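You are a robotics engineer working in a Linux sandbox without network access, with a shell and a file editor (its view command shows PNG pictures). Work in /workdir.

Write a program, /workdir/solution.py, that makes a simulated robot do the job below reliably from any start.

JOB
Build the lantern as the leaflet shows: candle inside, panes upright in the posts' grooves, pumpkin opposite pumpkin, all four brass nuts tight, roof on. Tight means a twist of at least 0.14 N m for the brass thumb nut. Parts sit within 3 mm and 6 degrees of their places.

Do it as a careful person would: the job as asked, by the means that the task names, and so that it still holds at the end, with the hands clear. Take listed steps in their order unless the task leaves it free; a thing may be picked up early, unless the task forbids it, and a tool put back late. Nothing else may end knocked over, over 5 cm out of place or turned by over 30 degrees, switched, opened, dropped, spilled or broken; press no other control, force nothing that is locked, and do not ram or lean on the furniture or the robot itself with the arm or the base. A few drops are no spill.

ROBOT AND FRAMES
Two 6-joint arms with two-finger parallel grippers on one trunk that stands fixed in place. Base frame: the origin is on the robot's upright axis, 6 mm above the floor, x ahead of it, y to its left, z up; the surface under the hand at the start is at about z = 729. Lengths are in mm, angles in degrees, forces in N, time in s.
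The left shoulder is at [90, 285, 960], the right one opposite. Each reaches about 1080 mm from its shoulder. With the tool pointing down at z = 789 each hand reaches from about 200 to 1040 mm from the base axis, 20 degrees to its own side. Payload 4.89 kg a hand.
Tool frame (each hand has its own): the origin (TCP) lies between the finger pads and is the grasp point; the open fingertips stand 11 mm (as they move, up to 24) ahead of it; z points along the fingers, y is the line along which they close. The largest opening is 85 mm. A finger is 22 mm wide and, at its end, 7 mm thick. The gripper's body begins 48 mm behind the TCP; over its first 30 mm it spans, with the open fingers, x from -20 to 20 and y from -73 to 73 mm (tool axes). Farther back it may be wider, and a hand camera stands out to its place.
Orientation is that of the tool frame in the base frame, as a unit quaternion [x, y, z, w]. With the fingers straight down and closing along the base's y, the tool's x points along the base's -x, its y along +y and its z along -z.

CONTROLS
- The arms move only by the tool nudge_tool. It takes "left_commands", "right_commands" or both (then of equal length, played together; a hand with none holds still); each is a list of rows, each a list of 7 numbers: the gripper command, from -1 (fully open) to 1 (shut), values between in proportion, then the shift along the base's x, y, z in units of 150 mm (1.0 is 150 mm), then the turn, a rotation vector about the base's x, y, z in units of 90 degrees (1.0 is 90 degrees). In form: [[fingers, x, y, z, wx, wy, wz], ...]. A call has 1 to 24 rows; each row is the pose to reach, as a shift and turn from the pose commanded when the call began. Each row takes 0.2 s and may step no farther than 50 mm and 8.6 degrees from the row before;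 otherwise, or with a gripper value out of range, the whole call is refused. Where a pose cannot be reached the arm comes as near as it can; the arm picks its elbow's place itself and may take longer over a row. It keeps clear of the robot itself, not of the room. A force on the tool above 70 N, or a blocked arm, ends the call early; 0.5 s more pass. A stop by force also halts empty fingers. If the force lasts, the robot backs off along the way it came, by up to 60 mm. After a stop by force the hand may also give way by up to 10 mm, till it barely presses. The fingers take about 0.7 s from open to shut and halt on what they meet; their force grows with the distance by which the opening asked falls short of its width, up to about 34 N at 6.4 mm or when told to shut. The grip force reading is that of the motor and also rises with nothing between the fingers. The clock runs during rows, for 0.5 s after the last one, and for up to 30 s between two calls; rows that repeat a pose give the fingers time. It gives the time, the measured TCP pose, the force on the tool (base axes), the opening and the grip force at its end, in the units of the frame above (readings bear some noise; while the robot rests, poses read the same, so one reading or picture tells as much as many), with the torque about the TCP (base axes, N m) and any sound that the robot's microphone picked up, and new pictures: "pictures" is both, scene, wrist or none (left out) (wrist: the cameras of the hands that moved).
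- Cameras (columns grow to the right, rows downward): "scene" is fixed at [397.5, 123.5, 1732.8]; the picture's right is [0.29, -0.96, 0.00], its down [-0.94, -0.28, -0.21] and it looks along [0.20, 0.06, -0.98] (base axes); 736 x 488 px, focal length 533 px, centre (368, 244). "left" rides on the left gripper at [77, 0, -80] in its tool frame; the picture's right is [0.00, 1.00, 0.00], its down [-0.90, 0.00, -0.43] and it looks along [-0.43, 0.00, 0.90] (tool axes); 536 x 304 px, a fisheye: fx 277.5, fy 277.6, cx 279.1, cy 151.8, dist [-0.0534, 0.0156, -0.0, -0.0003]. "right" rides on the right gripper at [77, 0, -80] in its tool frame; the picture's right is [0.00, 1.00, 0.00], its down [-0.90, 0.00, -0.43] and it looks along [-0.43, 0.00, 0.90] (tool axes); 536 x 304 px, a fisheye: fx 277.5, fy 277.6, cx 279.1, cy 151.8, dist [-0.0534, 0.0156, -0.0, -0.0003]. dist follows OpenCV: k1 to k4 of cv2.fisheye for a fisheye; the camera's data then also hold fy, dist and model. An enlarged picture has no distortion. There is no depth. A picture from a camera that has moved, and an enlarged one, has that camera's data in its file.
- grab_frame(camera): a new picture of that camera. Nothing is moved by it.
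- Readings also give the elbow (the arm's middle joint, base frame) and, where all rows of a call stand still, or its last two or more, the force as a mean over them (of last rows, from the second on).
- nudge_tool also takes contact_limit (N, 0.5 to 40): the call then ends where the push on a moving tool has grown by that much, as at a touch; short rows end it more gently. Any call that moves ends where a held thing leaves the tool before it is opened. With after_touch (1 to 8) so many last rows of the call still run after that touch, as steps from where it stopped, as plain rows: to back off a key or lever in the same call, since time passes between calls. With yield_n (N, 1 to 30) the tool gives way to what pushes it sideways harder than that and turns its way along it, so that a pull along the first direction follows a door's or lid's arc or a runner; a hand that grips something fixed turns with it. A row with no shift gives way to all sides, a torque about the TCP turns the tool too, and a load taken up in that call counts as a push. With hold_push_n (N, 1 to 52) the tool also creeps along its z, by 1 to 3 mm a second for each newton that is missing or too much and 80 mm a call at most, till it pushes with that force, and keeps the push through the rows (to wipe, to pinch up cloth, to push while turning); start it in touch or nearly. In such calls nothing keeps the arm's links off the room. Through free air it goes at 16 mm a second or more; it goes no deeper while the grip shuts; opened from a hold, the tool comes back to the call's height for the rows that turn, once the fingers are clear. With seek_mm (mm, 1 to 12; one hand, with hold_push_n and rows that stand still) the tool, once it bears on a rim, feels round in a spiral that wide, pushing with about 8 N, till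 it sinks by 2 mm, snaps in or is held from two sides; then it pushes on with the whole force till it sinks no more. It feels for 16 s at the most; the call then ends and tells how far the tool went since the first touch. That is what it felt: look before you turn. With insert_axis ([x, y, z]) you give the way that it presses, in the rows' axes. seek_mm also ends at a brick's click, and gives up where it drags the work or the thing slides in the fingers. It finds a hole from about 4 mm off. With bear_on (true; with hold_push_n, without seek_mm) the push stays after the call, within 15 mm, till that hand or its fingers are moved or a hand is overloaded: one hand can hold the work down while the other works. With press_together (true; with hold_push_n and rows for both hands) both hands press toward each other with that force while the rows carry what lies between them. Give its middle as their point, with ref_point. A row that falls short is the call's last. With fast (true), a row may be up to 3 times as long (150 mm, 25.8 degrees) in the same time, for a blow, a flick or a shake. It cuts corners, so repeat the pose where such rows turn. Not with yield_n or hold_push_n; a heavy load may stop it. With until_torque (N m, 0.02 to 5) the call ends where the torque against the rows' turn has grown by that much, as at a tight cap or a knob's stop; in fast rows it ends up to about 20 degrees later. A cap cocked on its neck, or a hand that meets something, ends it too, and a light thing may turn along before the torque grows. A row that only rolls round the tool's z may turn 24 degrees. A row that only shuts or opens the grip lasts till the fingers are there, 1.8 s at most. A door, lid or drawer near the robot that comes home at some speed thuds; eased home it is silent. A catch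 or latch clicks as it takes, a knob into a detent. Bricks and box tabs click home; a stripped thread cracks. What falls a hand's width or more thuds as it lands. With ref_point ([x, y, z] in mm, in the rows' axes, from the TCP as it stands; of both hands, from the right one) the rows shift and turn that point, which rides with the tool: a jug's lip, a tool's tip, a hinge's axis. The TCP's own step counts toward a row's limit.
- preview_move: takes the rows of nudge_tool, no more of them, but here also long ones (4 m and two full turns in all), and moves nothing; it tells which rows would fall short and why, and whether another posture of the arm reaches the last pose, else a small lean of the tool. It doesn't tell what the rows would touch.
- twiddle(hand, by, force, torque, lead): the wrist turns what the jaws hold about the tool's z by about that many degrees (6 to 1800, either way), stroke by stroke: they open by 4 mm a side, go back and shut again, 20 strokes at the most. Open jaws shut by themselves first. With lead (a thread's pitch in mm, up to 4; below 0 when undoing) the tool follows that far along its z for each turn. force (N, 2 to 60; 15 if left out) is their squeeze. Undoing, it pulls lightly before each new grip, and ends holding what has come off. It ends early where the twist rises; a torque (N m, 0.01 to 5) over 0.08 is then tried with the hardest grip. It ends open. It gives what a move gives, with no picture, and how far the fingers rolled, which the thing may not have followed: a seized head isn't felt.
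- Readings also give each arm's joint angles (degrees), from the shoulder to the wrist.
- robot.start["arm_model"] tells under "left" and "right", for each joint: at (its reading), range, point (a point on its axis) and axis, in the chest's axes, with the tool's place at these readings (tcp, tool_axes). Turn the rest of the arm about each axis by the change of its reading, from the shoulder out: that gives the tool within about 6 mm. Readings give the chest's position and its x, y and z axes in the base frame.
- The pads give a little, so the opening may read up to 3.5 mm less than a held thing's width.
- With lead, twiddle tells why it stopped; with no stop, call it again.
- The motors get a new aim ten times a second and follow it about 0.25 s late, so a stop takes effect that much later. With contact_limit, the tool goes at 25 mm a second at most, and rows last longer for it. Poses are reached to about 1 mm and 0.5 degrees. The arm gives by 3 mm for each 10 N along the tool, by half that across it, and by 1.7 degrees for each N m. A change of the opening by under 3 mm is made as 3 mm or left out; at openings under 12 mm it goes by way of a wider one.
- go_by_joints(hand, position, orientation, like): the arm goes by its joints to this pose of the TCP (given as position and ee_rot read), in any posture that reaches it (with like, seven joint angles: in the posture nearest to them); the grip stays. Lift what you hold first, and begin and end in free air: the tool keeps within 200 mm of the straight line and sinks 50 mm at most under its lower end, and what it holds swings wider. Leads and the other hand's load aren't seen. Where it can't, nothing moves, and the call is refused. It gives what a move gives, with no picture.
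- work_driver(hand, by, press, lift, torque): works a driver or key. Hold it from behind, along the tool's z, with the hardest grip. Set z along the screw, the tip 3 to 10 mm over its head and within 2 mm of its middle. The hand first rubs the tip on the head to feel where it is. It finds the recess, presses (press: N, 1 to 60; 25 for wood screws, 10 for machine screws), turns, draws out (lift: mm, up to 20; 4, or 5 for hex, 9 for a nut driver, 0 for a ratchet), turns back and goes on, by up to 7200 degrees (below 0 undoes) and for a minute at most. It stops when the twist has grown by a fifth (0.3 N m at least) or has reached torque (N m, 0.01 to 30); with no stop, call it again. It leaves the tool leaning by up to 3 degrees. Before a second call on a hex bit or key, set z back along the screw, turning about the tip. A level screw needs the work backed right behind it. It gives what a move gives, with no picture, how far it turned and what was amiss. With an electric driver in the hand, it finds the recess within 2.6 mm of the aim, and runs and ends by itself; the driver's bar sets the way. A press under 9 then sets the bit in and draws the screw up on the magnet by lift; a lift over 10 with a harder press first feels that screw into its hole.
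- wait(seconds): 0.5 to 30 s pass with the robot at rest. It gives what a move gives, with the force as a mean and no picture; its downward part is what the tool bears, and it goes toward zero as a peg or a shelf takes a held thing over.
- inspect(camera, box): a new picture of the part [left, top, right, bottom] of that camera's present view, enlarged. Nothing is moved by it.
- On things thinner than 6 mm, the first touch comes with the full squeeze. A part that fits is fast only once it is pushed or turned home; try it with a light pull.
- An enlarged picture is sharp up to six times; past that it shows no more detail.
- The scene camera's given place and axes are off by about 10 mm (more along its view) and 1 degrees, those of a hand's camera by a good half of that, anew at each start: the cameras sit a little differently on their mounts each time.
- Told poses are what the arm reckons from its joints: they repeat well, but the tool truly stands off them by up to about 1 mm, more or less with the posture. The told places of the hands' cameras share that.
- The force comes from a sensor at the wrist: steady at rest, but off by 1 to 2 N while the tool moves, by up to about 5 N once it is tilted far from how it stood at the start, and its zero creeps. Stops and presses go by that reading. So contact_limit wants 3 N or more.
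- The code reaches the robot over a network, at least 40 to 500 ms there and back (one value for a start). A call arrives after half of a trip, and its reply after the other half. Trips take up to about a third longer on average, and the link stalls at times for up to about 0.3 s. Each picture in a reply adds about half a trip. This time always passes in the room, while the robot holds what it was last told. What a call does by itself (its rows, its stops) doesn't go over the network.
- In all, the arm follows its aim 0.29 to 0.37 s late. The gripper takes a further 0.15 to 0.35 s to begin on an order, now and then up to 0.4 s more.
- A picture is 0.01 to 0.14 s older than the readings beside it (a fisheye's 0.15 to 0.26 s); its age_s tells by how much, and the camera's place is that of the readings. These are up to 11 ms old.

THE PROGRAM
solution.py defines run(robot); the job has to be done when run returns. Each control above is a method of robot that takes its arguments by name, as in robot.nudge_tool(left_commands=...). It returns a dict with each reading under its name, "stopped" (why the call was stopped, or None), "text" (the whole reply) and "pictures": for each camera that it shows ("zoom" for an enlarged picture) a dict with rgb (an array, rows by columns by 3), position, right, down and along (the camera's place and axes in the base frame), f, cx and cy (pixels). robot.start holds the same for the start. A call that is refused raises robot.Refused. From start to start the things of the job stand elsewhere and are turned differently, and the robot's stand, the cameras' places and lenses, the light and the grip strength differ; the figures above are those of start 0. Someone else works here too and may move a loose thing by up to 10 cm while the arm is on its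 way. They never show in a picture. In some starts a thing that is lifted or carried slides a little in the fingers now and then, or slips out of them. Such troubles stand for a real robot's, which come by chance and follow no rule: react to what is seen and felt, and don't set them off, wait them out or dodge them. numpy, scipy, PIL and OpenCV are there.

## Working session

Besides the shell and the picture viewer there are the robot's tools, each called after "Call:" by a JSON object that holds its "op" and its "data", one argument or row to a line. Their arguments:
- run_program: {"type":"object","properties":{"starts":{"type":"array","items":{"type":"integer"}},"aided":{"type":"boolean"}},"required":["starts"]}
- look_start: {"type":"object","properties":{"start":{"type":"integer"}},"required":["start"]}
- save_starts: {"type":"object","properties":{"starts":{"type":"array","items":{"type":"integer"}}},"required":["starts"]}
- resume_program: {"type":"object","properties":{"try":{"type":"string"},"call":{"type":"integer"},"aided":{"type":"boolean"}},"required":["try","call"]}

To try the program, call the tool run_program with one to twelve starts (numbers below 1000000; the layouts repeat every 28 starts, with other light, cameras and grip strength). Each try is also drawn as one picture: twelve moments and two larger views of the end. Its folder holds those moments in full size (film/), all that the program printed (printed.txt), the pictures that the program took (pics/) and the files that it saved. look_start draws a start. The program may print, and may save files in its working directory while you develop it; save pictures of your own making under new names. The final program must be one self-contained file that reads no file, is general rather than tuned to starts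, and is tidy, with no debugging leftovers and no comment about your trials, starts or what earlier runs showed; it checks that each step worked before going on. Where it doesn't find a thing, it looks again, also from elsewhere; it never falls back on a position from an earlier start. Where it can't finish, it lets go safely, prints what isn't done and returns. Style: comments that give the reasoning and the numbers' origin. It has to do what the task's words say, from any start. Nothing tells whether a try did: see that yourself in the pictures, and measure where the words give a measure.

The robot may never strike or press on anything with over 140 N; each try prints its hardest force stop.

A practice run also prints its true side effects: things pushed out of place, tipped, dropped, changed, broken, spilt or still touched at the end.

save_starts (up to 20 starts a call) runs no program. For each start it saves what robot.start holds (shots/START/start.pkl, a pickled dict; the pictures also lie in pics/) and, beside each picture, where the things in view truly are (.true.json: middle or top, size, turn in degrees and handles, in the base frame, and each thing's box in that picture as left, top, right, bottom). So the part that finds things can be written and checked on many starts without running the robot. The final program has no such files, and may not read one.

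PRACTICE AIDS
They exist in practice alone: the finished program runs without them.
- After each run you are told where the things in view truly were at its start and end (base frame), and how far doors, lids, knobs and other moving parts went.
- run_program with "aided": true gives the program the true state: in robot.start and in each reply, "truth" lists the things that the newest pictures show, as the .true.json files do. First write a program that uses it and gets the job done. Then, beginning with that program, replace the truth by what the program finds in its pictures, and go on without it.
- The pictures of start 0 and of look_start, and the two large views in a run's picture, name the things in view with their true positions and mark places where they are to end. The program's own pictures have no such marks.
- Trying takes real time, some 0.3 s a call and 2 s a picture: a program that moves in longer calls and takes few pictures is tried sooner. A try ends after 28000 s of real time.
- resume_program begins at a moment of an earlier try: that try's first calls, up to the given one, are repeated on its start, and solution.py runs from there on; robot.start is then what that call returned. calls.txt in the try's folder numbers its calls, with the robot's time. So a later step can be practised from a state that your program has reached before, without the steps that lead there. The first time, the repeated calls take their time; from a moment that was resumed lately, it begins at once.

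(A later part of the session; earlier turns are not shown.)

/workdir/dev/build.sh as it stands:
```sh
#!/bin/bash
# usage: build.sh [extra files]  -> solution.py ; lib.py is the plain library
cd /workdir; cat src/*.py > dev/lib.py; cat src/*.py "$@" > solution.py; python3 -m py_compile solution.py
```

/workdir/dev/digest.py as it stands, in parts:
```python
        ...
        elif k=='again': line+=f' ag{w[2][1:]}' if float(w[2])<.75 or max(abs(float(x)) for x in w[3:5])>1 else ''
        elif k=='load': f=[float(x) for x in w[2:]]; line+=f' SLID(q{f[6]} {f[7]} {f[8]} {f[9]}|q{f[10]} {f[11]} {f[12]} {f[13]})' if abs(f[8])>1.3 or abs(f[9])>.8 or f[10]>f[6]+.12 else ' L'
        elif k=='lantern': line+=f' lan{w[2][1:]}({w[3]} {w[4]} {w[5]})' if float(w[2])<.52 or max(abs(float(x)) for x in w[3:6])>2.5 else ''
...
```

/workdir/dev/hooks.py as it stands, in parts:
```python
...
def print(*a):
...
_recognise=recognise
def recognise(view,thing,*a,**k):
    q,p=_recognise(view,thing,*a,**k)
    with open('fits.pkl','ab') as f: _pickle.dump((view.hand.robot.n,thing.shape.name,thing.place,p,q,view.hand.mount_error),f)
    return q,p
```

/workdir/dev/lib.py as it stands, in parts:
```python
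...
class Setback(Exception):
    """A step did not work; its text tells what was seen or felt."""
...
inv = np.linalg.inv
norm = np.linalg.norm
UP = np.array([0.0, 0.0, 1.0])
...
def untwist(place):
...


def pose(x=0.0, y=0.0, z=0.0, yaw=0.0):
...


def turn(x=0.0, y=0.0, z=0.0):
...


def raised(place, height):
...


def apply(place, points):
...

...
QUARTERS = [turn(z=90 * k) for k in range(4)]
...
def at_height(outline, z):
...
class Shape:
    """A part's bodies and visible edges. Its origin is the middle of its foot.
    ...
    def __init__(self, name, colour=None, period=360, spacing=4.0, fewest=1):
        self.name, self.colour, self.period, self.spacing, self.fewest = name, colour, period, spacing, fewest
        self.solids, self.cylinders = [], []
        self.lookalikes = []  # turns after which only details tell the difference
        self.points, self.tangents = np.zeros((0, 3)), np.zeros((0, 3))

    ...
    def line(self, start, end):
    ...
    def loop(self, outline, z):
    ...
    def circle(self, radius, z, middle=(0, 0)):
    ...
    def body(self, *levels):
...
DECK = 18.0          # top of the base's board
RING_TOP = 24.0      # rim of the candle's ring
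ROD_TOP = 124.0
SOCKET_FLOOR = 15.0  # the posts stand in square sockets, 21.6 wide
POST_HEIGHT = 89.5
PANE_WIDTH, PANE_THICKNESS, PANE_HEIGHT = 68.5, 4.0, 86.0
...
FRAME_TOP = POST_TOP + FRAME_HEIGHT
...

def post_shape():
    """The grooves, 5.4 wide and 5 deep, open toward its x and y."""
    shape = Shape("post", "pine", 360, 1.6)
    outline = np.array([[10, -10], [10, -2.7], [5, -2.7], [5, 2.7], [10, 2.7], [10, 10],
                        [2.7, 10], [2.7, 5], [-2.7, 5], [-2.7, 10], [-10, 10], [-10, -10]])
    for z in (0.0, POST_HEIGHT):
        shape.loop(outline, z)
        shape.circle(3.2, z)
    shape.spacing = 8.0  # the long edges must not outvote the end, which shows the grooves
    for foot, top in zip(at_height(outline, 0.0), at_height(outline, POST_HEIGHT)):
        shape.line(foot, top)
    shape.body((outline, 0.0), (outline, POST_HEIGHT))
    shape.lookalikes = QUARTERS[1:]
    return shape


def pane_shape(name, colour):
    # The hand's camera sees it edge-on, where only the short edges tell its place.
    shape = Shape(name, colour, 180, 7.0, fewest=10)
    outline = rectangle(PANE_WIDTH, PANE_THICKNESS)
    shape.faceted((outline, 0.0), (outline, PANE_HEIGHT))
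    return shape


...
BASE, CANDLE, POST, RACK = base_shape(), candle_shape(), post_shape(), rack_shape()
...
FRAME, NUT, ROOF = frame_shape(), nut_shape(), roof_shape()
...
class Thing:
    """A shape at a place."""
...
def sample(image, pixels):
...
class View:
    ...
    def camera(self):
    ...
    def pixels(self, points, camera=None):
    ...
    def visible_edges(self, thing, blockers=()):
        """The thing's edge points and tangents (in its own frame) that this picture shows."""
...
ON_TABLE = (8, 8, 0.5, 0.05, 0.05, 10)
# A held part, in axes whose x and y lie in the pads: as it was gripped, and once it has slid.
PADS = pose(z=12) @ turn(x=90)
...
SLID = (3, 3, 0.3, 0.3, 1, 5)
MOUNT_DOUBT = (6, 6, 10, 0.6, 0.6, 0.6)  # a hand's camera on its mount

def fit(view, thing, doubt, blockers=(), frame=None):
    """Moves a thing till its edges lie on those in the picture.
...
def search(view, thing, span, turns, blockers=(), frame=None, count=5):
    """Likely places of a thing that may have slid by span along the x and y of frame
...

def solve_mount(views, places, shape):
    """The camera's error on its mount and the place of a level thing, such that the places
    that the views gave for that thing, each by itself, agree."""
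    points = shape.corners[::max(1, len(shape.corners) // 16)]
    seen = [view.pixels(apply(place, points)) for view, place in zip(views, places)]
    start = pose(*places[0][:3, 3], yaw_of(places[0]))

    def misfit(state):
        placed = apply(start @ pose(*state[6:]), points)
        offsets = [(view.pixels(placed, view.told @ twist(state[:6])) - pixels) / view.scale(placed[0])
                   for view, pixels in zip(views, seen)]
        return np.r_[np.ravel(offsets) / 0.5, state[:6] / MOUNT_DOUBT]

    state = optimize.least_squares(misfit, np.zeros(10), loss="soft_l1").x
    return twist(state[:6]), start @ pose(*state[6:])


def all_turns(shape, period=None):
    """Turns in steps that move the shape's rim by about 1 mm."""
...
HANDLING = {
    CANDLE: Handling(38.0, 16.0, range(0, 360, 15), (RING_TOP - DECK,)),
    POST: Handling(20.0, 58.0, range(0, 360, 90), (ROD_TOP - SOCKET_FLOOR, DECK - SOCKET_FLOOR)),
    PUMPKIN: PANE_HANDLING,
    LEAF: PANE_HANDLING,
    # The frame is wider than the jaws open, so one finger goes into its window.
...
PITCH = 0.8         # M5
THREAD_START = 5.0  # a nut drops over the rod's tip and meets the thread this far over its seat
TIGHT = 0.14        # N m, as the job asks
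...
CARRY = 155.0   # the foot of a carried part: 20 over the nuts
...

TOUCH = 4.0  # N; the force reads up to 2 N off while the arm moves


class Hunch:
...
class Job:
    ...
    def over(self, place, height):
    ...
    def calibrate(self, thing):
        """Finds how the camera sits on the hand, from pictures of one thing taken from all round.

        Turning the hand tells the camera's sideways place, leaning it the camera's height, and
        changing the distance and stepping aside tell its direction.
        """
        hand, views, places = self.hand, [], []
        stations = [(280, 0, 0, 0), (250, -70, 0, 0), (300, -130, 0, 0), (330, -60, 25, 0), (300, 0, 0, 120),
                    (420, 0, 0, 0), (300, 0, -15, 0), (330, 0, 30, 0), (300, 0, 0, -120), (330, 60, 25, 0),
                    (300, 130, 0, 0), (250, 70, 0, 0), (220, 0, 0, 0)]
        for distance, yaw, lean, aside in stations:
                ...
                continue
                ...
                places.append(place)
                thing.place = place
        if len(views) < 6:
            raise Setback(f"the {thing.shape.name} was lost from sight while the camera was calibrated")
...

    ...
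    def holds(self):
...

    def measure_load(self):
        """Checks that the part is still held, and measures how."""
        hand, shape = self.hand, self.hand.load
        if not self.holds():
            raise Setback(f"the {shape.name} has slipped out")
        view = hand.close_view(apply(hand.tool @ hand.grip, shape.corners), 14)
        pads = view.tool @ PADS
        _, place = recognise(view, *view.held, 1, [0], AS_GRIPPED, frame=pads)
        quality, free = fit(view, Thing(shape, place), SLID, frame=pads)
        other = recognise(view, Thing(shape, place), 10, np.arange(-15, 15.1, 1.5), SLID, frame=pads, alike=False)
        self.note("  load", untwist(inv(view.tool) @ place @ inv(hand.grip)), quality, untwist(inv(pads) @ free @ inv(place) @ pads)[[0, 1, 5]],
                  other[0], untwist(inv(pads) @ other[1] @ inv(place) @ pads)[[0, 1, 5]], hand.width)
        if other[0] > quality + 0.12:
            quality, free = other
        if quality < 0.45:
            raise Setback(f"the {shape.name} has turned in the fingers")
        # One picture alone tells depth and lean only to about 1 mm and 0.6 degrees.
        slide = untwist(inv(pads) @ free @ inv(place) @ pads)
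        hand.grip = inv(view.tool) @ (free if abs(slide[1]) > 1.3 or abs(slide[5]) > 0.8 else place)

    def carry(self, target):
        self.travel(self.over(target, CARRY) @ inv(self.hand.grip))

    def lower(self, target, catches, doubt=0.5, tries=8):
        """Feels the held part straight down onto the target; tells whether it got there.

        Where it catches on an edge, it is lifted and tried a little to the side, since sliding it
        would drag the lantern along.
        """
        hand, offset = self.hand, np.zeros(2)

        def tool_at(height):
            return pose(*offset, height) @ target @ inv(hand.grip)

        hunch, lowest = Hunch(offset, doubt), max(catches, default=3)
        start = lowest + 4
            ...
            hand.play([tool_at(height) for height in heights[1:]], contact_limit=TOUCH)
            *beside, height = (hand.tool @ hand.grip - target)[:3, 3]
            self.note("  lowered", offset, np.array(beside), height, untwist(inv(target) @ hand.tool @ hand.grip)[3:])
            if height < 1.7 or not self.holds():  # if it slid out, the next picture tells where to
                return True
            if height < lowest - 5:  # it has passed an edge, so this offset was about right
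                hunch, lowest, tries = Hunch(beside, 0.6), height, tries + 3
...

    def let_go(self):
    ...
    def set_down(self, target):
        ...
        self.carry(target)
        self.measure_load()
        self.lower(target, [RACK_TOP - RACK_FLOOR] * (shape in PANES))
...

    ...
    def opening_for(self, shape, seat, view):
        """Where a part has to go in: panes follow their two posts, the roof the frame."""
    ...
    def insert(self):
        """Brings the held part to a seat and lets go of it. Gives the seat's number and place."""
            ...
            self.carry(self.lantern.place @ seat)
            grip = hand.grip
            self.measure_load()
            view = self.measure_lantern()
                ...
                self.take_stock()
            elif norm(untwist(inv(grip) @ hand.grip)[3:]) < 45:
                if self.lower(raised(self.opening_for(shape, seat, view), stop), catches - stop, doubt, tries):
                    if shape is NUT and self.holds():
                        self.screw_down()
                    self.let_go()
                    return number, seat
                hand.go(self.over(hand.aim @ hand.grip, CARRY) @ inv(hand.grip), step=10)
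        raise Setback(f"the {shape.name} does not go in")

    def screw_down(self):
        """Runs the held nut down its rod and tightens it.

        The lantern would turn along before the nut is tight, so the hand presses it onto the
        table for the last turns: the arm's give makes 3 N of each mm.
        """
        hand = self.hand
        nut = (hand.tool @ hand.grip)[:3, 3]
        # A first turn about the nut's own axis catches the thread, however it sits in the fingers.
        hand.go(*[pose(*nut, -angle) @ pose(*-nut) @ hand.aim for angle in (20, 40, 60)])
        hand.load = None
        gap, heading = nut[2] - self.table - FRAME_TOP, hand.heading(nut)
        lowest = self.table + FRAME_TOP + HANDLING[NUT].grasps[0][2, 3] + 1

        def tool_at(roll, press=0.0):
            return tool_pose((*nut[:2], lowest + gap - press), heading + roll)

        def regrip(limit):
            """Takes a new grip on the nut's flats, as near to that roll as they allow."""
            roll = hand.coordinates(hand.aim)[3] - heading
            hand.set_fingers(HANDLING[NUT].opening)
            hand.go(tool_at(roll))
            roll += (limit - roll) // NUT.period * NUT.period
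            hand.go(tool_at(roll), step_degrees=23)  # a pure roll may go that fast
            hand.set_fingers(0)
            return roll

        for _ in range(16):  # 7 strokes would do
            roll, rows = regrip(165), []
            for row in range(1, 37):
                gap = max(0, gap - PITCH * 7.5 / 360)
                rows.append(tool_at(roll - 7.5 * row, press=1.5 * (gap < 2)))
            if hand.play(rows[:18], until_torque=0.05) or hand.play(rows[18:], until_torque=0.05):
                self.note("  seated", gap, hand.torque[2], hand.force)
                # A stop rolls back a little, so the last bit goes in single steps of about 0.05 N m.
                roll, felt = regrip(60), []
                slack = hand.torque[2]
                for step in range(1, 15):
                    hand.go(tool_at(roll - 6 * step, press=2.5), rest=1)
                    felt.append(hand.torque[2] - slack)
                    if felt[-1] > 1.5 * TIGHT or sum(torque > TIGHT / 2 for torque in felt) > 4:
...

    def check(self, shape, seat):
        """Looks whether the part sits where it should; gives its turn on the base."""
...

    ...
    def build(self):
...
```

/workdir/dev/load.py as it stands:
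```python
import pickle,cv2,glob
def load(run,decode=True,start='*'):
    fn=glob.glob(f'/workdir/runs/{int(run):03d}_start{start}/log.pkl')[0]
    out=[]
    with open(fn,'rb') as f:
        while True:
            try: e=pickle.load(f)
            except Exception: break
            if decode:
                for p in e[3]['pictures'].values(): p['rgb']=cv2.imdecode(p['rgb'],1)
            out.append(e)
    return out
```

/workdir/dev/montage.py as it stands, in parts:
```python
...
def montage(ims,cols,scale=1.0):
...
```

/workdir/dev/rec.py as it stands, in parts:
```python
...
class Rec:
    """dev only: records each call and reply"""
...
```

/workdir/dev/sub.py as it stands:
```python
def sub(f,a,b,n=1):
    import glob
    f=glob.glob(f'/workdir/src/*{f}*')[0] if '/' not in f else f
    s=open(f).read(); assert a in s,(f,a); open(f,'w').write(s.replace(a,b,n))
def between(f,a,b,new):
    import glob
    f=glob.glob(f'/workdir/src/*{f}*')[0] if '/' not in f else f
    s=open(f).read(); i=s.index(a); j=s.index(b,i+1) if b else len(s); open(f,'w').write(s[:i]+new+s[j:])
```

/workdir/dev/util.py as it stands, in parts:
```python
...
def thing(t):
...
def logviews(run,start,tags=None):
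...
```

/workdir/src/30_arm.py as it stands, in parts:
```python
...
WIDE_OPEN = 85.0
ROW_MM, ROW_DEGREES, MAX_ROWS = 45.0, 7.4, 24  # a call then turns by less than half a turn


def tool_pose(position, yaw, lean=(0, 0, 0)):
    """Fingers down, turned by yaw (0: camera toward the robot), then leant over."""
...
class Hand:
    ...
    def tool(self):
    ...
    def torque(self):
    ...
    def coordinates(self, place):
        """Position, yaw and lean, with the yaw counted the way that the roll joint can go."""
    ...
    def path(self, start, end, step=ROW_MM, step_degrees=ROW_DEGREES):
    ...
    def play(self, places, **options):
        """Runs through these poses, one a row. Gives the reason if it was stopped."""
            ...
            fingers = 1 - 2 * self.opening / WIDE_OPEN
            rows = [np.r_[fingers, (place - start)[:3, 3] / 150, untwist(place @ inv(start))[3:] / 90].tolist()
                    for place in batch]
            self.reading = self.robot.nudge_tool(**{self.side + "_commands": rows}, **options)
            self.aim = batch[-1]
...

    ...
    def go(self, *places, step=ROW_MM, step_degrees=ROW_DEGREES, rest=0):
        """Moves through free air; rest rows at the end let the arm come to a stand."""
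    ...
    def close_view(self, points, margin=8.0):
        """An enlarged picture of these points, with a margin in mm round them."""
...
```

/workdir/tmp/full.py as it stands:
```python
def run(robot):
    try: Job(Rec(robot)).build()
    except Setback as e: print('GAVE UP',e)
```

```bash
cd /workdir && cat > tmp/p1.py <<'EOF'
from sub import *
between('10_','def post_shape','def pane_shape','''def post_shape():
    """The grooves, 5.4 wide and 5 deep, open toward its x and y. Its edges are bevelled."""
    def outline(bevel):
        side, lip, floor = 10 - bevel, 2.7 + bevel, 5 - bevel
        face = np.array([[side, -side], [side, -lip], [floor, -lip], [floor, lip], [side, lip]])
        return np.vstack([face, [side, side], face[::-1, ::-1], [-side, -side]])

    shape = Shape("post", "pine", 360, 0.5)  # little of the far end shows, but it alone tells the lean
    shape.loop(outline(0), 0.3)
    shape.spacing = 1.6
    shape.loop(outline(0.3), POST_HEIGHT)
    shape.circle(3.2, POST_HEIGHT)
    shape.spacing = 8.0  # the long edges must not outvote the near end, which shows the grooves
    for foot, top in zip(at_height(outline(0.1), 0.3), at_height(outline(0.1), POST_HEIGHT)):
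        shape.line(foot, top)
    shape.body((outline(0.3), 0.3), (outline(0.3), POST_HEIGHT))
    shape.lookalikes = QUARTERS[1:]
    return shape


''')
sub('10_','''ROD_TOP = 124.0
SOCKET_FLOOR = 15.0  # the posts stand in square sockets, 21.6 wide
POST_HEIGHT = 89.5''','''SHANK_TOP, ROD_TOP = 110.0, 124.0  # between them lies the thread
SOCKET_FLOOR = 14.5  # the posts stand in square sockets, 21.6 wide
POST_HEIGHT = 90.0''')
sub('35_',"(ROD_TOP - SOCKET_FLOOR, DECK - SOCKET_FLOOR))","np.array([ROD_TOP, SHANK_TOP, DECK]) - SOCKET_FLOOR)")
sub('35_',"THREAD_START = 5.0","THREAD_START = 4.8")
between('25_','# A held part','MOUNT_DOUBT','''# A held part, in axes whose x and y lie in the pads: as it was gripped, once it has slid
# toward the fingertips, and once it has turned as well.
PADS = pose(z=12) @ turn(x=90)
AS_GRIPPED = (1.5, 0.12, 0.3, 0.3, 1, 0.02)
SLID = (1.5, 3, 0.3, 0.3, 1, 0.02)
TURNED = (3, 3, 0.3, 0.3, 1, 5)
''')
between('40_','    def measure_load','    def carry','''    def measure_load(self):
        """Checks that the part is still held, and measures how."""
        hand, shape = self.hand, self.hand.load
        if not self.holds():
            raise Setback(f"the {shape.name} has slipped out")
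        view = hand.close_view(apply(hand.tool @ hand.grip, shape.corners), 14)
        pads = view.tool @ PADS
        _, place = recognise(view, *view.held, 1, [0], AS_GRIPPED, frame=pads)
        quality, slid = recognise(view, Thing(shape, place), 10, [0], SLID, frame=pads, alike=False)
        best, turned = recognise(view, Thing(shape, slid), 10, np.arange(-15, 15.1, 1.5), TURNED, frame=pads, alike=False)
        slide, swing = (untwist(inv(pads) @ other @ inv(place) @ pads) for other in (slid, turned))
        self.note("  load", untwist(inv(view.tool) @ place @ inv(hand.grip)), quality, slide[[0, 1, 5]], best, swing[[0, 1, 5]], hand.width)
        if max(quality, best) < 0.45:
            raise Setback(f"the {shape.name} has turned in the fingers")
        # One picture alone tells depth and lean only to about 0.7 mm and 0.6 degrees.
        if abs(swing[5]) > 1.3 and best > quality + 0.03:
            place = turned
        elif abs(slide[1]) > 1.4:
            place = slid
        hand.grip = inv(view.tool) @ place

    def measure_slide(self):
        """A part that seems to stop short may only have slid down in the fingers."""
        hand = self.hand
        view = hand.close_view(apply(hand.tool @ hand.grip, hand.load.corners), 14)
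        (part,) = view.held
        fits = [fit(view, Thing(part.shape, raised(part.place, -slide)), (0.1, 3, 0.1, 0.1, 0.3, 0.02),
                    [self.lantern], view.tool @ PADS) for slide in np.arange(0, 10, 1.5)]
        quality, place = max(fits, key=lambda entry: entry[0])
        slide = (part.place - place)[2, 3]
        self.note("  slide", quality, slide)
        if quality > 0.5 and slide > 1.4:
            hand.grip = inv(view.tool) @ raised(part.place, -slide)

''')
sub('40_','''            *beside, height = (hand.tool @ hand.grip - target)[:3, 3]
''','''            if self.holds() and SEATED < (hand.tool @ hand.grip - target)[2, 3] < 12:
                self.measure_slide()
            *beside, height = (hand.tool @ hand.grip - target)[:3, 3]
''')
sub('40_','''            if height < 1.7 or not self.holds():  # if it slid out, the next picture tells where to
                return True
''','''            if not self.holds():  # the next picture tells where it has gone
                return True
            if height < SEATED:
                return height > -3.3  # else it has met nothing
''')
sub('40_','''TOUCH = 4.0  # N; the force reads up to 2 N off while the arm moves
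''','''TOUCH = 4.0   # N; the force reads up to 2 N off while the arm moves
SEATED = 2.0  # seats are felt within 1 mm of their height; the lowest edge is 3 mm over one
''')
between('40_','    def screw_down','    def check','''    def screw_down(self):
        """Runs the held nut down its rod and tightens it. Gives the twist that it got.

        The lantern would turn along before the nut is tight, so the hand presses it onto the
        table meanwhile: the arm's give makes 3 N of each mm.
        """
        hand = self.hand
        nut = (hand.tool @ hand.grip)[:3, 3]
        # A first turn about the nut's own axis catches the thread, however it sits in the fingers.
        hand.go(*[pose(*nut, -angle) @ pose(*-nut) @ hand.aim for angle in (20, 40, 60)])
        hand.load = None
        gap, heading = THREAD_START - PITCH / 6, hand.heading(nut)
        lowest = self.table + FRAME_TOP + HANDLING[NUT].grasps[0][2, 3] + 1
        slack, twists = [], [0.0, 0.0]

        def tool_at(roll, press=0.0):
            return tool_pose((*nut[:2], lowest + max(gap, 0) - press), heading + roll)

        def rolled():
            return hand.coordinates(hand.aim)[3] - heading

        def roll_to(end, opening, press=0.0, step=ROLL_DEGREES, **options):
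            hand.opening, start = opening, tool_at(rolled(), press)
            return hand.play([hand.aim, hand.aim, start, *hand.path(start, tool_at(end, press), step_degrees=step)], **options)

        def wind_back(limit):
            """Goes back by whole flats of the nut, as near to that roll as they allow."""
            roll_to(limit - (limit - rolled()) % NUT.period, HANDLING[NUT].opening)
            slack.append(hand.torque[2])

        for _ in range(12):  # 7 strokes would do
            wind_back(166)
            start = rolled()
            # Noise alone reaches 0.05 N m. A stop comes 0.3 s late, so the last strokes are slow.
            stopped = roll_to(-150, 0, 1.5, ROLL_DEGREES if gap > 1 else ROW_DEGREES, until_torque=0.1)
            gap -= PITCH * (start - rolled()) / 360
            self.note("  stroke", gap, bool(stopped), hand.torque[2], hand.force, hand.width)
            if abs(hand.width - HANDLING[NUT].width) > 2.5:
                raise Setback("the nut has come off its rod")
            # The stop has undone it a little. The pads hold best just after they shut, so it is
            # tightened in short twists with a new grip each, by steps of about 0.05 N m.
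            for _ in range(4 if stopped else 0):
                wind_back(max(rolled() + 1, -80))
                for _ in range(3):
                    roll_to(rolled() - 6, 0, 2.5)
                    twists.append(hand.torque[2] - np.mean(slack[-6:]))
                self.note("  twist", np.array(twists[-3:]), hand.force, hand.width)
                twists.sort()
                if not TIGHT / 2 < twists[-2] < 1.4 * TIGHT:  # the highest reading may be noise
                    break
            if twists[-2] > 0.75 * TIGHT:
                break
        return twists[-2]

''')
sub('40_','''                    if shape is NUT and self.holds():
                        self.screw_down()
''','''                    if shape is NUT and self.holds() and self.screw_down() < TIGHT:
                        print("a nut is not tight")
''')
sub('30_','''ROW_MM, ROW_DEGREES, MAX_ROWS = 45.0, 7.4, 24  # a call then turns by less than half a turn
''','''ROW_MM, ROW_DEGREES, ROLL_DEGREES, MAX_ROWS = 45.0, 7.4, 22.6, 24  # just within nudge_tool's limits
''')
sub('30_','''            rows = [np.r_[fingers, (place - start)[:3, 3] / 150, untwist(place @ inv(start))[3:] / 90].tolist()
                    for place in batch]
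''','''            rows, previous = [], np.zeros(3)
            for place in batch:
                turned = untwist(place @ inv(start))[3:]
                if norm(turned - previous) > 180:  # past half a turn, keep counting the same way round
                    turned *= 1 - 360 / norm(turned)
                rows.append(np.r_[fingers, (place - start)[:3, 3] / 150, turned / 90].tolist())
                previous = turned
''')
EOF
PYTHONPATH=dev python3 tmp/p1.py && dev/build.sh dev/rec.py dev/hooks.py tmp/full.py
cat > tmp/e.py <<'EOF'
import sys,time; sys.path.insert(0,'dev')
from util import *
from show import fits
for run,s in((15,0),(15,13),(14,12)):
    V={v.n:v for v in logviews(run,s)}; N={}
    for l in open(f'runs/{run:03d}_start{s}/notes.txt'):
        if l[0]!='!': N.setdefault(int(l.split()[0]),l.split()[1])
    for n,name,before,place,q,err in fits(run,s):
        if name=='post' and N.get(n) in('post?','again'):
            v=V[n]; v.hand.mount_error=err; t=time.time()
            q2,p2=recognise(v,Thing(POST,before),*((14,all_turns(POST)) if N[n]=='post?' else (2,[0])),ON_TABLE)
            alt=[fit(v,Thing(POST,p2@k),ON_TABLE) for k in QUARTERS]
            print(n,N[n],f'{q:.2f} {q2:.2f}',untwist(inv(place)@p2)[[0,1,2,5]],np.array([(a[0]-.45)*len(v.visible_edges(Thing(POST,a[1]))[0]) for a in alt]).round(),f'{time.time()-t:.1f}')
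EOF
python3 tmp/e.py
```

```text
78 post? 0.90 0.78 [-0.02 -0.19  0.14  0.27] [64. 53. 33. 44.] 0.5
80 again 0.92 0.70 [-0.02 -0.19  0.23  0.25] [36. 34. 13. 15.] 0.1
100 post? 0.97 0.67 [-0.07 -0.26  0.34  0.25] [35. 34. 16. 17.] 0.4
102 again 0.93 0.69 [ 0.06 -0.19  0.23 -0.14] [36. 32.  9. 11.] 0.1
120 post? 0.89 0.81 [-0.26  0.19  0.34  0.15] [72. 53. 37. 56.] 0.4
122 again 0.93 0.75 [-0.21 -0.09  0.28 -0.43] [45. 20. 16. 40.] 0.1
142 post? 0.87 0.70 [ 0.26  0.    0.3  -0.12] [53. 49. 46. 51.] 0.4
144 again 0.77 0.63 [  0.21   0.04   0.25 -90.01] [28. 29. 26. 25.] 0.1
111 post? 0.92 0.78 [ 0.   -0.17  0.09  0.34] [64. 60. 40. 45.] 0.4
113 again 0.92 0.72 [-0.01 -0.19  0.18  0.11] [38. 38. 16. 16.] 0.1
133 post? 0.90 0.83 [-0.19 -0.29  0.42  0.27] [72. 53. 31. 51.] 0.4
135 again 0.93 0.78 [-0.07 -0.23  0.26  0.5 ] [49. 44. 16. 19.] 0.1
155 post? 0.90 0.82 [ 0.3  -0.09  0.42  0.18] [74. 57. 45. 62.] 0.5
157 again 0.83 0.66 [0.01 0.18 0.15 0.19] [33. 33. 24. 23.] 0.1
205 post? 0.90 0.80 [-0.31  0.14  0.44  0.15] [70. 51. 30. 49.] 0.5
207 again 0.77 0.64 [-0.02  0.17  0.14 90.1 ] [30. 26. 25. 29.] 0.1
```

```bash
cd /workdir && cat > tmp/e.py <<'EOF'
import sys,time; sys.path.insert(0,'dev')
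from util import *
from show import fits
def mk(bt=0,bl=0,bf=0,H=89.5,z0=0,r=3.2,sf=1.6,st=1.6,sc=1.6,sl=8,bb=None):
    shape = Shape("post", "pine", 360, 1.6)
    def o(b):
        w,g,d=10-b,2.7+b,5-b
        return np.array([[w,-w],[w,-g],[d,-g],[d,g],[w,g],[w,w],[g,w],[g,d],[-g,d],[-g,w],[-w,w],[-w,-w]])
    shape.spacing=sf; shape.loop(o(bf),z0); shape.spacing=st; shape.loop(o(bt),H); shape.spacing=sc; shape.circle(r,H)
    shape.spacing=sl
    for a,b in zip(at_height(o(bl),z0),at_height(o(bl),H)): shape.line(a,b)
    bb=max(bt,bl,bf) if bb is None else bb
    shape.body((o(bb),z0),(o(bb),H))
    return shape
D=[]
for run,s in((15,0),(15,13),(14,12)):
    V={v.n:v for v in logviews(run,s)}; N={}
    for l in open(f'runs/{run:03d}_start{s}/notes.txt'):
        if l[0]!='!': N.setdefault(int(l.split()[0]),l.split()[1])
    for n,name,before,place,q,err in fits(run,s):
        if name=='post' and N.get(n) in('post?','again'):
            v=V[n]; v.hand.mount_error=err; D.append((v,place))
if __name__=='__main__':
  ims=[]
  for v,place in D:
    out=''
    for sh in (mk(),mk(bt=.3,bl=.1,z0=.3,H=90,sf=.5,bb=0),mk(bt=.3,bl=.1,z0=.3,H=90,bb=0)):
        alt=[fit(v,Thing(sh,place@k),ON_TABLE) for k in QUARTERS]
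        out+=f" {alt[0][0]:.2f} "+str(np.array([(a[0]-.45)*len(v.visible_edges(Thing(sh,a[1]))[0]) for a in alt]).round())
    g=np.moveaxis(np.mgrid[-14:14:140j,-14:14:140j],0,-1)
    ims.append(sample(v.picture['rgb'],v.pixels(apply(place,np.dstack([g,np.full(g.shape[:2],89.8)]))))[...,::-1])
    print(v.n,out)
  cv2.imwrite('tmp/m1.png',montage(ims,8,1.0))
EOF
python3 tmp/e.py
```

```text
78  0.90 [59. 50. 32. 41.] 0.77 [55. 42. 26. 44.] 0.67 [26. 23.  8. 17.]
80  0.92 [51. 43. 20. 28.] 0.69 [31. 30. 15. 23.] 0.57 [11. 14.  5.  4.]
100  0.97 [57. 46. 25. 35.] 0.65 [25. 28. 16. 14.] 0.58 [13. 12.  3.  3.]
102  0.93 [52. 44. 22. 31.] 0.71 [32. 30. 11. 14.] 0.63 [17. 12.  2.  7.]
120  0.90 [68. 48. 28. 48.] 0.79 [67. 46. 37. 48.] 0.71 [32. 33. 15. 26.]
122  0.93 [53. 32. 23. 44.] 0.75 [37. 23. 20. 37.] 0.68 [23. 14. 10. 21.]
142  0.87 [72. 61. 43. 56.] 0.69 [37. 35. 32. 41.] 0.59 [18. 12.  8. 18.]
144  0.77 [42. 38. 29. 32.] 0.65 [25. 19. 16. 25.] 0.59 [13. 10.  6. 18.]
111  0.92 [62. 60. 40. 42.] 0.78 [57. 54. 31. 46.] 0.67 [27. 19.  6. 16.]
113  0.92 [52. 42. 22. 31.] 0.72 [33. 35. 24. 22.] 0.66 [19. 18. 11. 12.]
133  0.91 [60. 42. 19. 37.] 0.83 [64. 48. 31. 53.] 0.76 [36. 19.  8. 30.]
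135  0.93 [52. 42. 20. 30.] 0.79 [41. 40. 14. 16.] 0.73 [29. 25.  4.  7.]
155  0.91 [70. 47. 34. 58.] 0.79 [60. 50. 36. 43.] 0.72 [33. 23. 19. 31.]
157  0.83 [50. 40. 30. 40.] 0.69 [32. 30. 16. 20.] 0.63 [21. 20.  9. 12.]
205  0.90 [68. 45. 25. 46.] 0.79 [58. 41. 26. 44.] 0.72 [33. 15. 13. 21.]
207  0.77 [41. 30. 24. 35.] 0.63 [23. 28. 22. 20.] 0.58 [16. 14. 11. 12.]
```

View /workdir/tmp/m1.png

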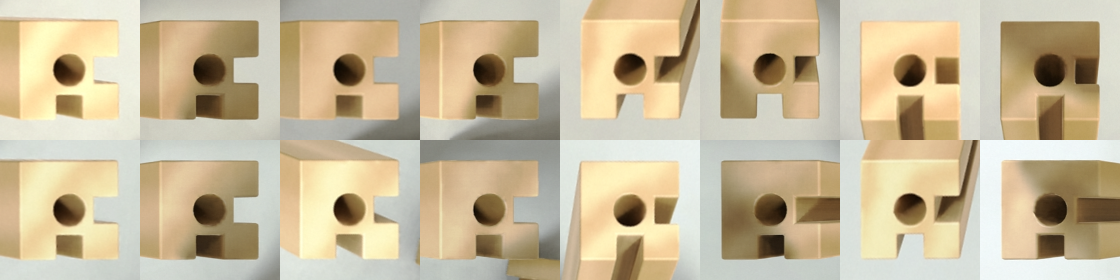

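```bash
cd /workdir && cat > tmp/f.py <<'EOF'
import sys; sys.path.insert(0,'tmp')
from e import *
from c import C
def contrast(v,place):
    inside=np.array([[6.2,0],[6.2,1.2],[6.2,-1.2],[7,1.5],[8.6,1.5],[7,-1.5],[8.6,-1.5]])
    out=np.array([[4.1,0],[4.1,1.2],[4.1,-1.2],[7,4],[8.6,4],[7,-4],[8.6,-4]])
    r=[]
    for k in QUARTERS:
        a,b=(sample(v.lab,v.pixels(apply(place@k,at_height(p,89.7)))[None])[0] for p in(inside,out))
        r.append(norm(a-b,axis=1).mean())
    return np.array(r)
print(np.array([contrast(v,p) for v,p in D]).round(1).T)
print(np.array([contrast(v,p2) for v,p,p2,k in C]).round(1).T)
for kw in({},dict(H=90),dict(bt=.1,bl=.1,bf=.1,H=89.9,z0=.1),dict(bt=.1,bl=.1,bf=.1,H=89.9,z0=.1,sf=.8)):
    sh=mk(**kw); R=[]
    for v,p,p2,k in C:
        pads=v.tool@PADS
        q,f=fit(v,Thing(sh,p2),TURNED,frame=pads); q2,f2=fit(v,Thing(sh,p2),SLID,frame=pads); q3,f3=fit(v,Thing(sh,p2),(.3,3,.3,.3,1,.02),frame=pads);q4,f4=recognise(v,Thing(sh,p),1,[0],AS_GRIPPED,frame=pads)
        R.append(np.r_[q,(inv(v.tool)@(f-p))[[0,2],3],untwist(inv(pads)@f@inv(p)@pads)[5],q2,(inv(v.tool)@(f2-p))[[0,2],3],q4,(inv(v.tool)@(f4-p))[[0,2],3]])
    print(kw,'table q',np.mean([fit(v,Thing(sh,p),ON_TABLE)[0] for v,p in D]).round(2)); R=np.array(R)
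    for i,nm in enumerate('q footx z rot q2 x2 z2 q4 x4 z4'.split()): print('  ',nm.ljust(5),R[:,i],f'{R[:,i].mean():.2f}')
EOF
python3 tmp/f.py
```

```text
[[43.4 29.8 33.  31.1 26.6 28.6 42.  28.9 42.  37.1 31.9 29.5 38.1 42.5 25.9 47.7]
 [22.9 37.6 26.2 34.7 51.9 35.1 45.5 30.3 24.8 35.3 29.3 23.  38.2 24.1 50.5 18.6]
 [ 3.   3.7  1.6  3.1  2.2  2.3  4.9  2.8  2.5  3.5  2.7  1.7  4.6  3.6  2.3  3.9]
 [ 6.4  4.7  1.5  2.3  1.9  6.9  3.   4.   5.4  4.8  2.2  2.   2.9  5.7  1.6  3.4]]
[[29.7 20.6 24.2  6.1 19.2 18.2 18.8 15.8 47.2 16.9 14.5 24.3]
 [16.6 35.8 22.1 28.1 60.  22.7  8.7  8.8 27.6 63.9 15.6 13. ]
 [ 2.5  3.4  2.7  2.7  1.6  3.3  1.6  3.6  3.2  5.7  6.   4.5]
 [ 6.6  3.2  2.   1.6  2.6  3.1  2.3  3.2  4.3  3.4  2.8  2.3]]
{} table q 0.89
   q     [0.76 0.83 0.91 0.76 0.69 0.83 0.78 0.85 0.87 0.77 0.78 0.82] 0.81
   footx [-0.04  0.37 -0.07 -0.16 -0.31 -0.49 -0.19  0.01 -0.25  1.14 -0.87  0.92] 0.01
   z     [ 0.63 -0.19 -0.63  0.92  0.8   1.06  3.41  0.73 -0.64 -0.61  1.29 -0.87] 0.49
   rot   [-0.64  0.01  0.07 -0.75 -0.59 -0.76 -0.83 -0.61  0.52 -0.25 -0.46 -0.15] -0.37
   q2    [0.64 0.83 0.91 0.57 0.61 0.76 0.65 0.85 0.78 0.72 0.68 0.81] 0.73
   x2    [ 0.49  0.37 -0.1   0.69  0.15 -0.08  0.24  0.3  -0.56  1.22 -0.65  0.96] 0.25
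   z2    [-0.92 -0.17 -0.48 -1.36 -0.48 -0.15  2.09 -0.16  0.18 -1.02  0.53 -1.1 ] -0.25
   q4    [0.56 0.8  0.82 0.54 0.57 0.75 0.6  0.85 0.79 0.77 0.72 0.88] 0.72
   x4    [-0.24  0.27 -0.41  0.27 -0.1  -0.15  0.91  0.21 -0.48  0.98 -0.85  0.67] 0.09
   z4    [-0.07 -0.04 -0.12 -0.74 -0.07 -0.08  0.88 -0.07  0.08 -0.79  0.73 -0.83] -0.09
{'H': 90} table q 0.89
   q     [0.75 0.66 0.79 0.77 0.68 0.83 0.79 0.85 0.78 0.75 0.78 0.82] 0.77
   footx [-0.23 -0.39 -0.77 -0.39 -0.57 -0.74 -0.44 -0.23 -0.92  0.36 -1.15  0.66] -0.40
   z     [ 1.08  1.85  1.28  1.48  1.41  1.64  4.    1.3   1.1   1.43  1.91 -0.27] 1.52
   rot   [-0.49 -0.61 -0.54 -0.63 -0.49 -0.65 -0.72 -0.5  -0.11 -1.04 -0.36 -0.05] -0.52
   q2    [0.69 0.82 0.9  0.59 0.64 0.79 0.66 0.86 0.78 0.75 0.71 0.82] 0.75
   x2    [ 0.31  0.06 -0.39 -0.26 -0.08 -0.38 -0.04  0.02 -0.85  0.94 -0.94  0.68] -0.08
   z2    [-0.44  0.65  0.29  0.26  0.09  0.61  2.8   0.57  0.91 -0.27  1.26 -0.35] 0.53
   q4    [0.65 0.81 0.88 0.54 0.65 0.74 0.42 0.86 0.79 0.81 0.72 0.9 ] 0.73
   x4    [ 0.13  0.   -0.23  0.41 -0.04 -0.47  1.12 -0.09 -0.8   0.74 -0.69  0.43] 0.04
   z4    [-0.02  0.73  0.1  -0.72 -0.03  0.7  -0.01  0.69  0.83 -0.07  0.92 -0.11] 0.25
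{'bt': 0.1, 'bl': 0.1, 'bf': 0.1, 'H': 89.9, 'z0': 0.1} table q 0.83
   q     [0.75 0.64 0.79 0.72 0.67 0.75 0.71 0.81 0.77 0.77 0.79 0.77] 0.75
   footx [ 0.29  0.04 -0.56  0.1  -0.13 -0.41 -0.09  0.19 -0.55  0.75 -0.66  1.03] 0.00
   z     [ 0.12  1.15  1.09  0.62  0.67  1.18  3.46  0.64  0.57  0.83  1.12 -0.84] 0.88
   rot   [-0.32 -0.54 -0.6  -0.49 -0.35 -0.6  -0.64 -0.38 -0.05 -0.93 -0.2   0.05] -0.42
   q2    [0.72 0.72 0.79 0.63 0.63 0.77 0.59 0.79 0.77 0.74 0.77 0.77] 0.72
   x2    [ 0.63  0.49 -0.03 -0.27  0.2  -0.03  0.38  0.38 -0.52  1.37 -0.55  1.03] 0.26
   z2    [-0.84  0.08 -0.23  0.25 -0.22  0.15  2.07  0.07  0.46 -0.78  0.72 -0.76] 0.08
   q4    [0.67 0.74 0.76 0.63 0.63 0.67 0.49 0.78 0.78 0.63 0.78 0.8 ] 0.69
   x4    [ 0.12  0.53 -0.17  0.03  0.56  0.05  1.33  0.42 -0.67  0.74 -0.56  1.02] 0.28
   z4    [-0.1   0.03 -0.09 -0.01 -0.72  0.05  0.9   0.02  0.65 -0.14  0.75 -0.76] 0.05
{'bt': 0.1, 'bl': 0.1, 'bf': 0.1, 'H': 89.9, 'z0': 0.1, 'sf': 0.8} table q 0.85
   q     [0.77 0.68 0.82 0.74 0.71 0.79 0.72 0.83 0.79 0.8  0.82 0.79] 0.77
   footx [ 0.28  0.03 -0.56  0.09 -0.14 -0.4  -0.09  0.17 -0.56  0.74 -0.67  1.04] -0.01
   z     [ 0.13  1.14  1.1   0.62  0.68  1.13  3.46  0.65  0.57  0.84  1.12 -0.85] 0.88
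   rot   [-0.32 -0.52 -0.6  -0.48 -0.35 -0.57 -0.64 -0.38 -0.05 -0.92 -0.19  0.05] -0.42
   q2    [0.76 0.74 0.82 0.63 0.68 0.79 0.62 0.8  0.79 0.77 0.79 0.79] 0.75
   x2    [ 0.65  0.39 -0.06  0.43  0.2  -0.03  0.44  0.38 -0.52  1.36 -0.52  1.01] 0.31
   z2    [-0.86  0.18 -0.22 -0.43 -0.22  0.15  2.01  0.07  0.46 -0.77  0.7  -0.75] 0.03
   q4    [0.67 0.77 0.81 0.65 0.68 0.7  0.52 0.8  0.8  0.67 0.8  0.82] 0.72
   x4    [ 0.25  0.47 -0.13  0.58  0.11  0.03  1.19  0.41 -0.63  0.93 -0.54  1.01] 0.31
   z4    [-0.18  0.07 -0.08 -0.77 -0.08  0.07  0.96  0.03  0.62 -0.26  0.73 -0.76] 0.03
```

```bash
cd /workdir && cat > tmp/p2.py <<'EOF'
from sub import *
between('10_','def post_shape','def pane_shape','''def post_shape():
    """The grooves, 5.4 wide and 5 deep, open toward its x and y."""
    shape = Shape("post", "pine", 360, 1.6)
    outline = np.array([[10, -10], [10, -2.7], [5, -2.7], [5, 2.7], [10, 2.7], [10, 10],
                        [2.7, 10], [2.7, 5], [-2.7, 5], [-2.7, 10], [-10, 10], [-10, -10]])
    for z in (0.0, POST_HEIGHT):
        shape.loop(outline, z)
        shape.circle(3.2, z)
    shape.spacing = 8.0
    for foot, top in zip(at_height(outline, 0.0), at_height(outline, POST_HEIGHT)):
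        shape.line(foot, top)
    shape.body((outline, 0.0), (outline, POST_HEIGHT))
    return shape


''')
sub('10_','''SOCKET_FLOOR = 14.5  # the posts stand in square sockets, 21.6 wide
POST_HEIGHT = 90.0''','''SOCKET_FLOOR = 14.8  # the posts stand in square sockets, 21.6 wide
POST_HEIGHT = 89.7''')
sub('10_','''        self.lookalikes = []  # turns after which only details tell the difference
''','')
between('25_','def recognise','def solve_mount','''def recognise(view, thing, span, turns, doubt, blockers=(), frame=None):
    """The best fit among the likely places of a thing."""
    places = [thing.place, *search(view, thing, span, turns, blockers, frame)]
    for _ in range(2):  # once more from the best place, where other edges may show
        quality, place = max((fit(view, Thing(thing.shape, place), doubt, blockers, frame) for place in places),
                             key=lambda entry: entry[0])
        places = [place]
    return quality, place


def match_grooves(view, place):
    """Turns a post's place so that its grooves lie where its nearer end shows two notches."""
    end = POST_HEIGHT * (apply(inv(place), view.camera[:3, 3])[2] > 0)
    within = [(6.2, 0), (6.2, 1.2), (6.2, -1.2), (7, 1.5), (8.6, 1.5), (7, -1.5), (8.6, -1.5)]
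    beside = [(4.1, 0), (4.1, 1.2), (4.1, -1.2), (7, 4.0), (8.6, 4.0), (7, -4.0), (8.6, -4.0)]
    pairs = np.array([at_height(within, end), at_height(beside, end)])
    colours = np.array([sample(view.lab, view.pixels(apply(place @ quarter, pairs))) for quarter in QUARTERS])
    contrast = norm(colours[:, 0] - colours[:, 1], axis=2).mean(axis=1)
    return place @ QUARTERS[np.minimum(contrast, np.roll(contrast, -1)).argmax()]


''')
sub('40_',', alike=False','',9)
sub('40_','''        thing.place = place
        if not self.hand.calibrated:''','''        thing.place = match_grooves(view, place) if thing.shape is POST else place
        if not self.hand.calibrated:''')
sub('40_','''            grip = hand.grip
            self.measure_load()''','''            self.measure_load()''')
between('40_','            elif norm(untwist(inv(grip)','        raise Setback(f"the {shape.name} does not go in")','''            elif self.lower(raised(self.opening_for(shape, seat, view), stop), catches - stop, doubt, tries):
                if shape is NUT and self.holds() and self.screw_down() < TIGHT:
                    print("a nut is not tight")
                self.let_go()
                return number, seat
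            else:
                hand.go(self.over(hand.aim @ hand.grip, CARRY) @ inv(hand.grip), step=10)
''')
sub('dev/digest.py',"""line+=f' SLID(q{f[6]} {f[7]} {f[8]} {f[9]}|q{f[10]} {f[11]} {f[12]} {f[13]})' if abs(f[8])>1.3 or abs(f[9])>.8 or f[10]>f[6]+.12 else ' L'""",
"""line+=f' TURN(q{f[6]}|q{f[10]} {f[11]} {f[12]} {f[13]})' if abs(f[13])>1.3 and f[10]>f[6]+.03 else f' SLID(q{f[6]} {f[7]} {f[8]})' if abs(f[8])>1.4 else f' L{f[6]}' if f[6]<.6 else ' L'
        elif k=='slide': line+=f' s({w[2][1:]} {w[3]})' if float(w[3])>1 or float(w[2])<.5 else ''
        elif k=='stroke': line+=f' gap{w[2]}' if w[3]=='True' else ''""")
EOF
PYTHONPATH=dev python3 tmp/p2.py
cat > tmp/stats.py <<'EOF'
_screw,_check=Job.screw_down,Job.check
def screw_down(job):
    if len(job.open_seats[NUT])==4: return _screw(job)
    hand=job.hand; nut=(hand.tool@hand.grip)[:3,3]
    hand.go(*[pose(*nut,-angle)@pose(*-nut)@hand.aim for angle in (20,40,60)]); return 1
def check(job,shape,seat):
    return _check(job,shape,raised(seat,4.6) if shape is NUT and len(job.open_seats[NUT])<4 else seat)
Job.screw_down,Job.check=screw_down,check
def run(robot):
    job=Job(Rec(robot))
    try: job.build()
    except Setback as e:
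        print('GAVE UP',e); job.robot.grab_frame(camera='scene')
EOF
dev/build.sh dev/rec.py dev/hooks.py tmp/stats.py
```

```text
(no output)
```

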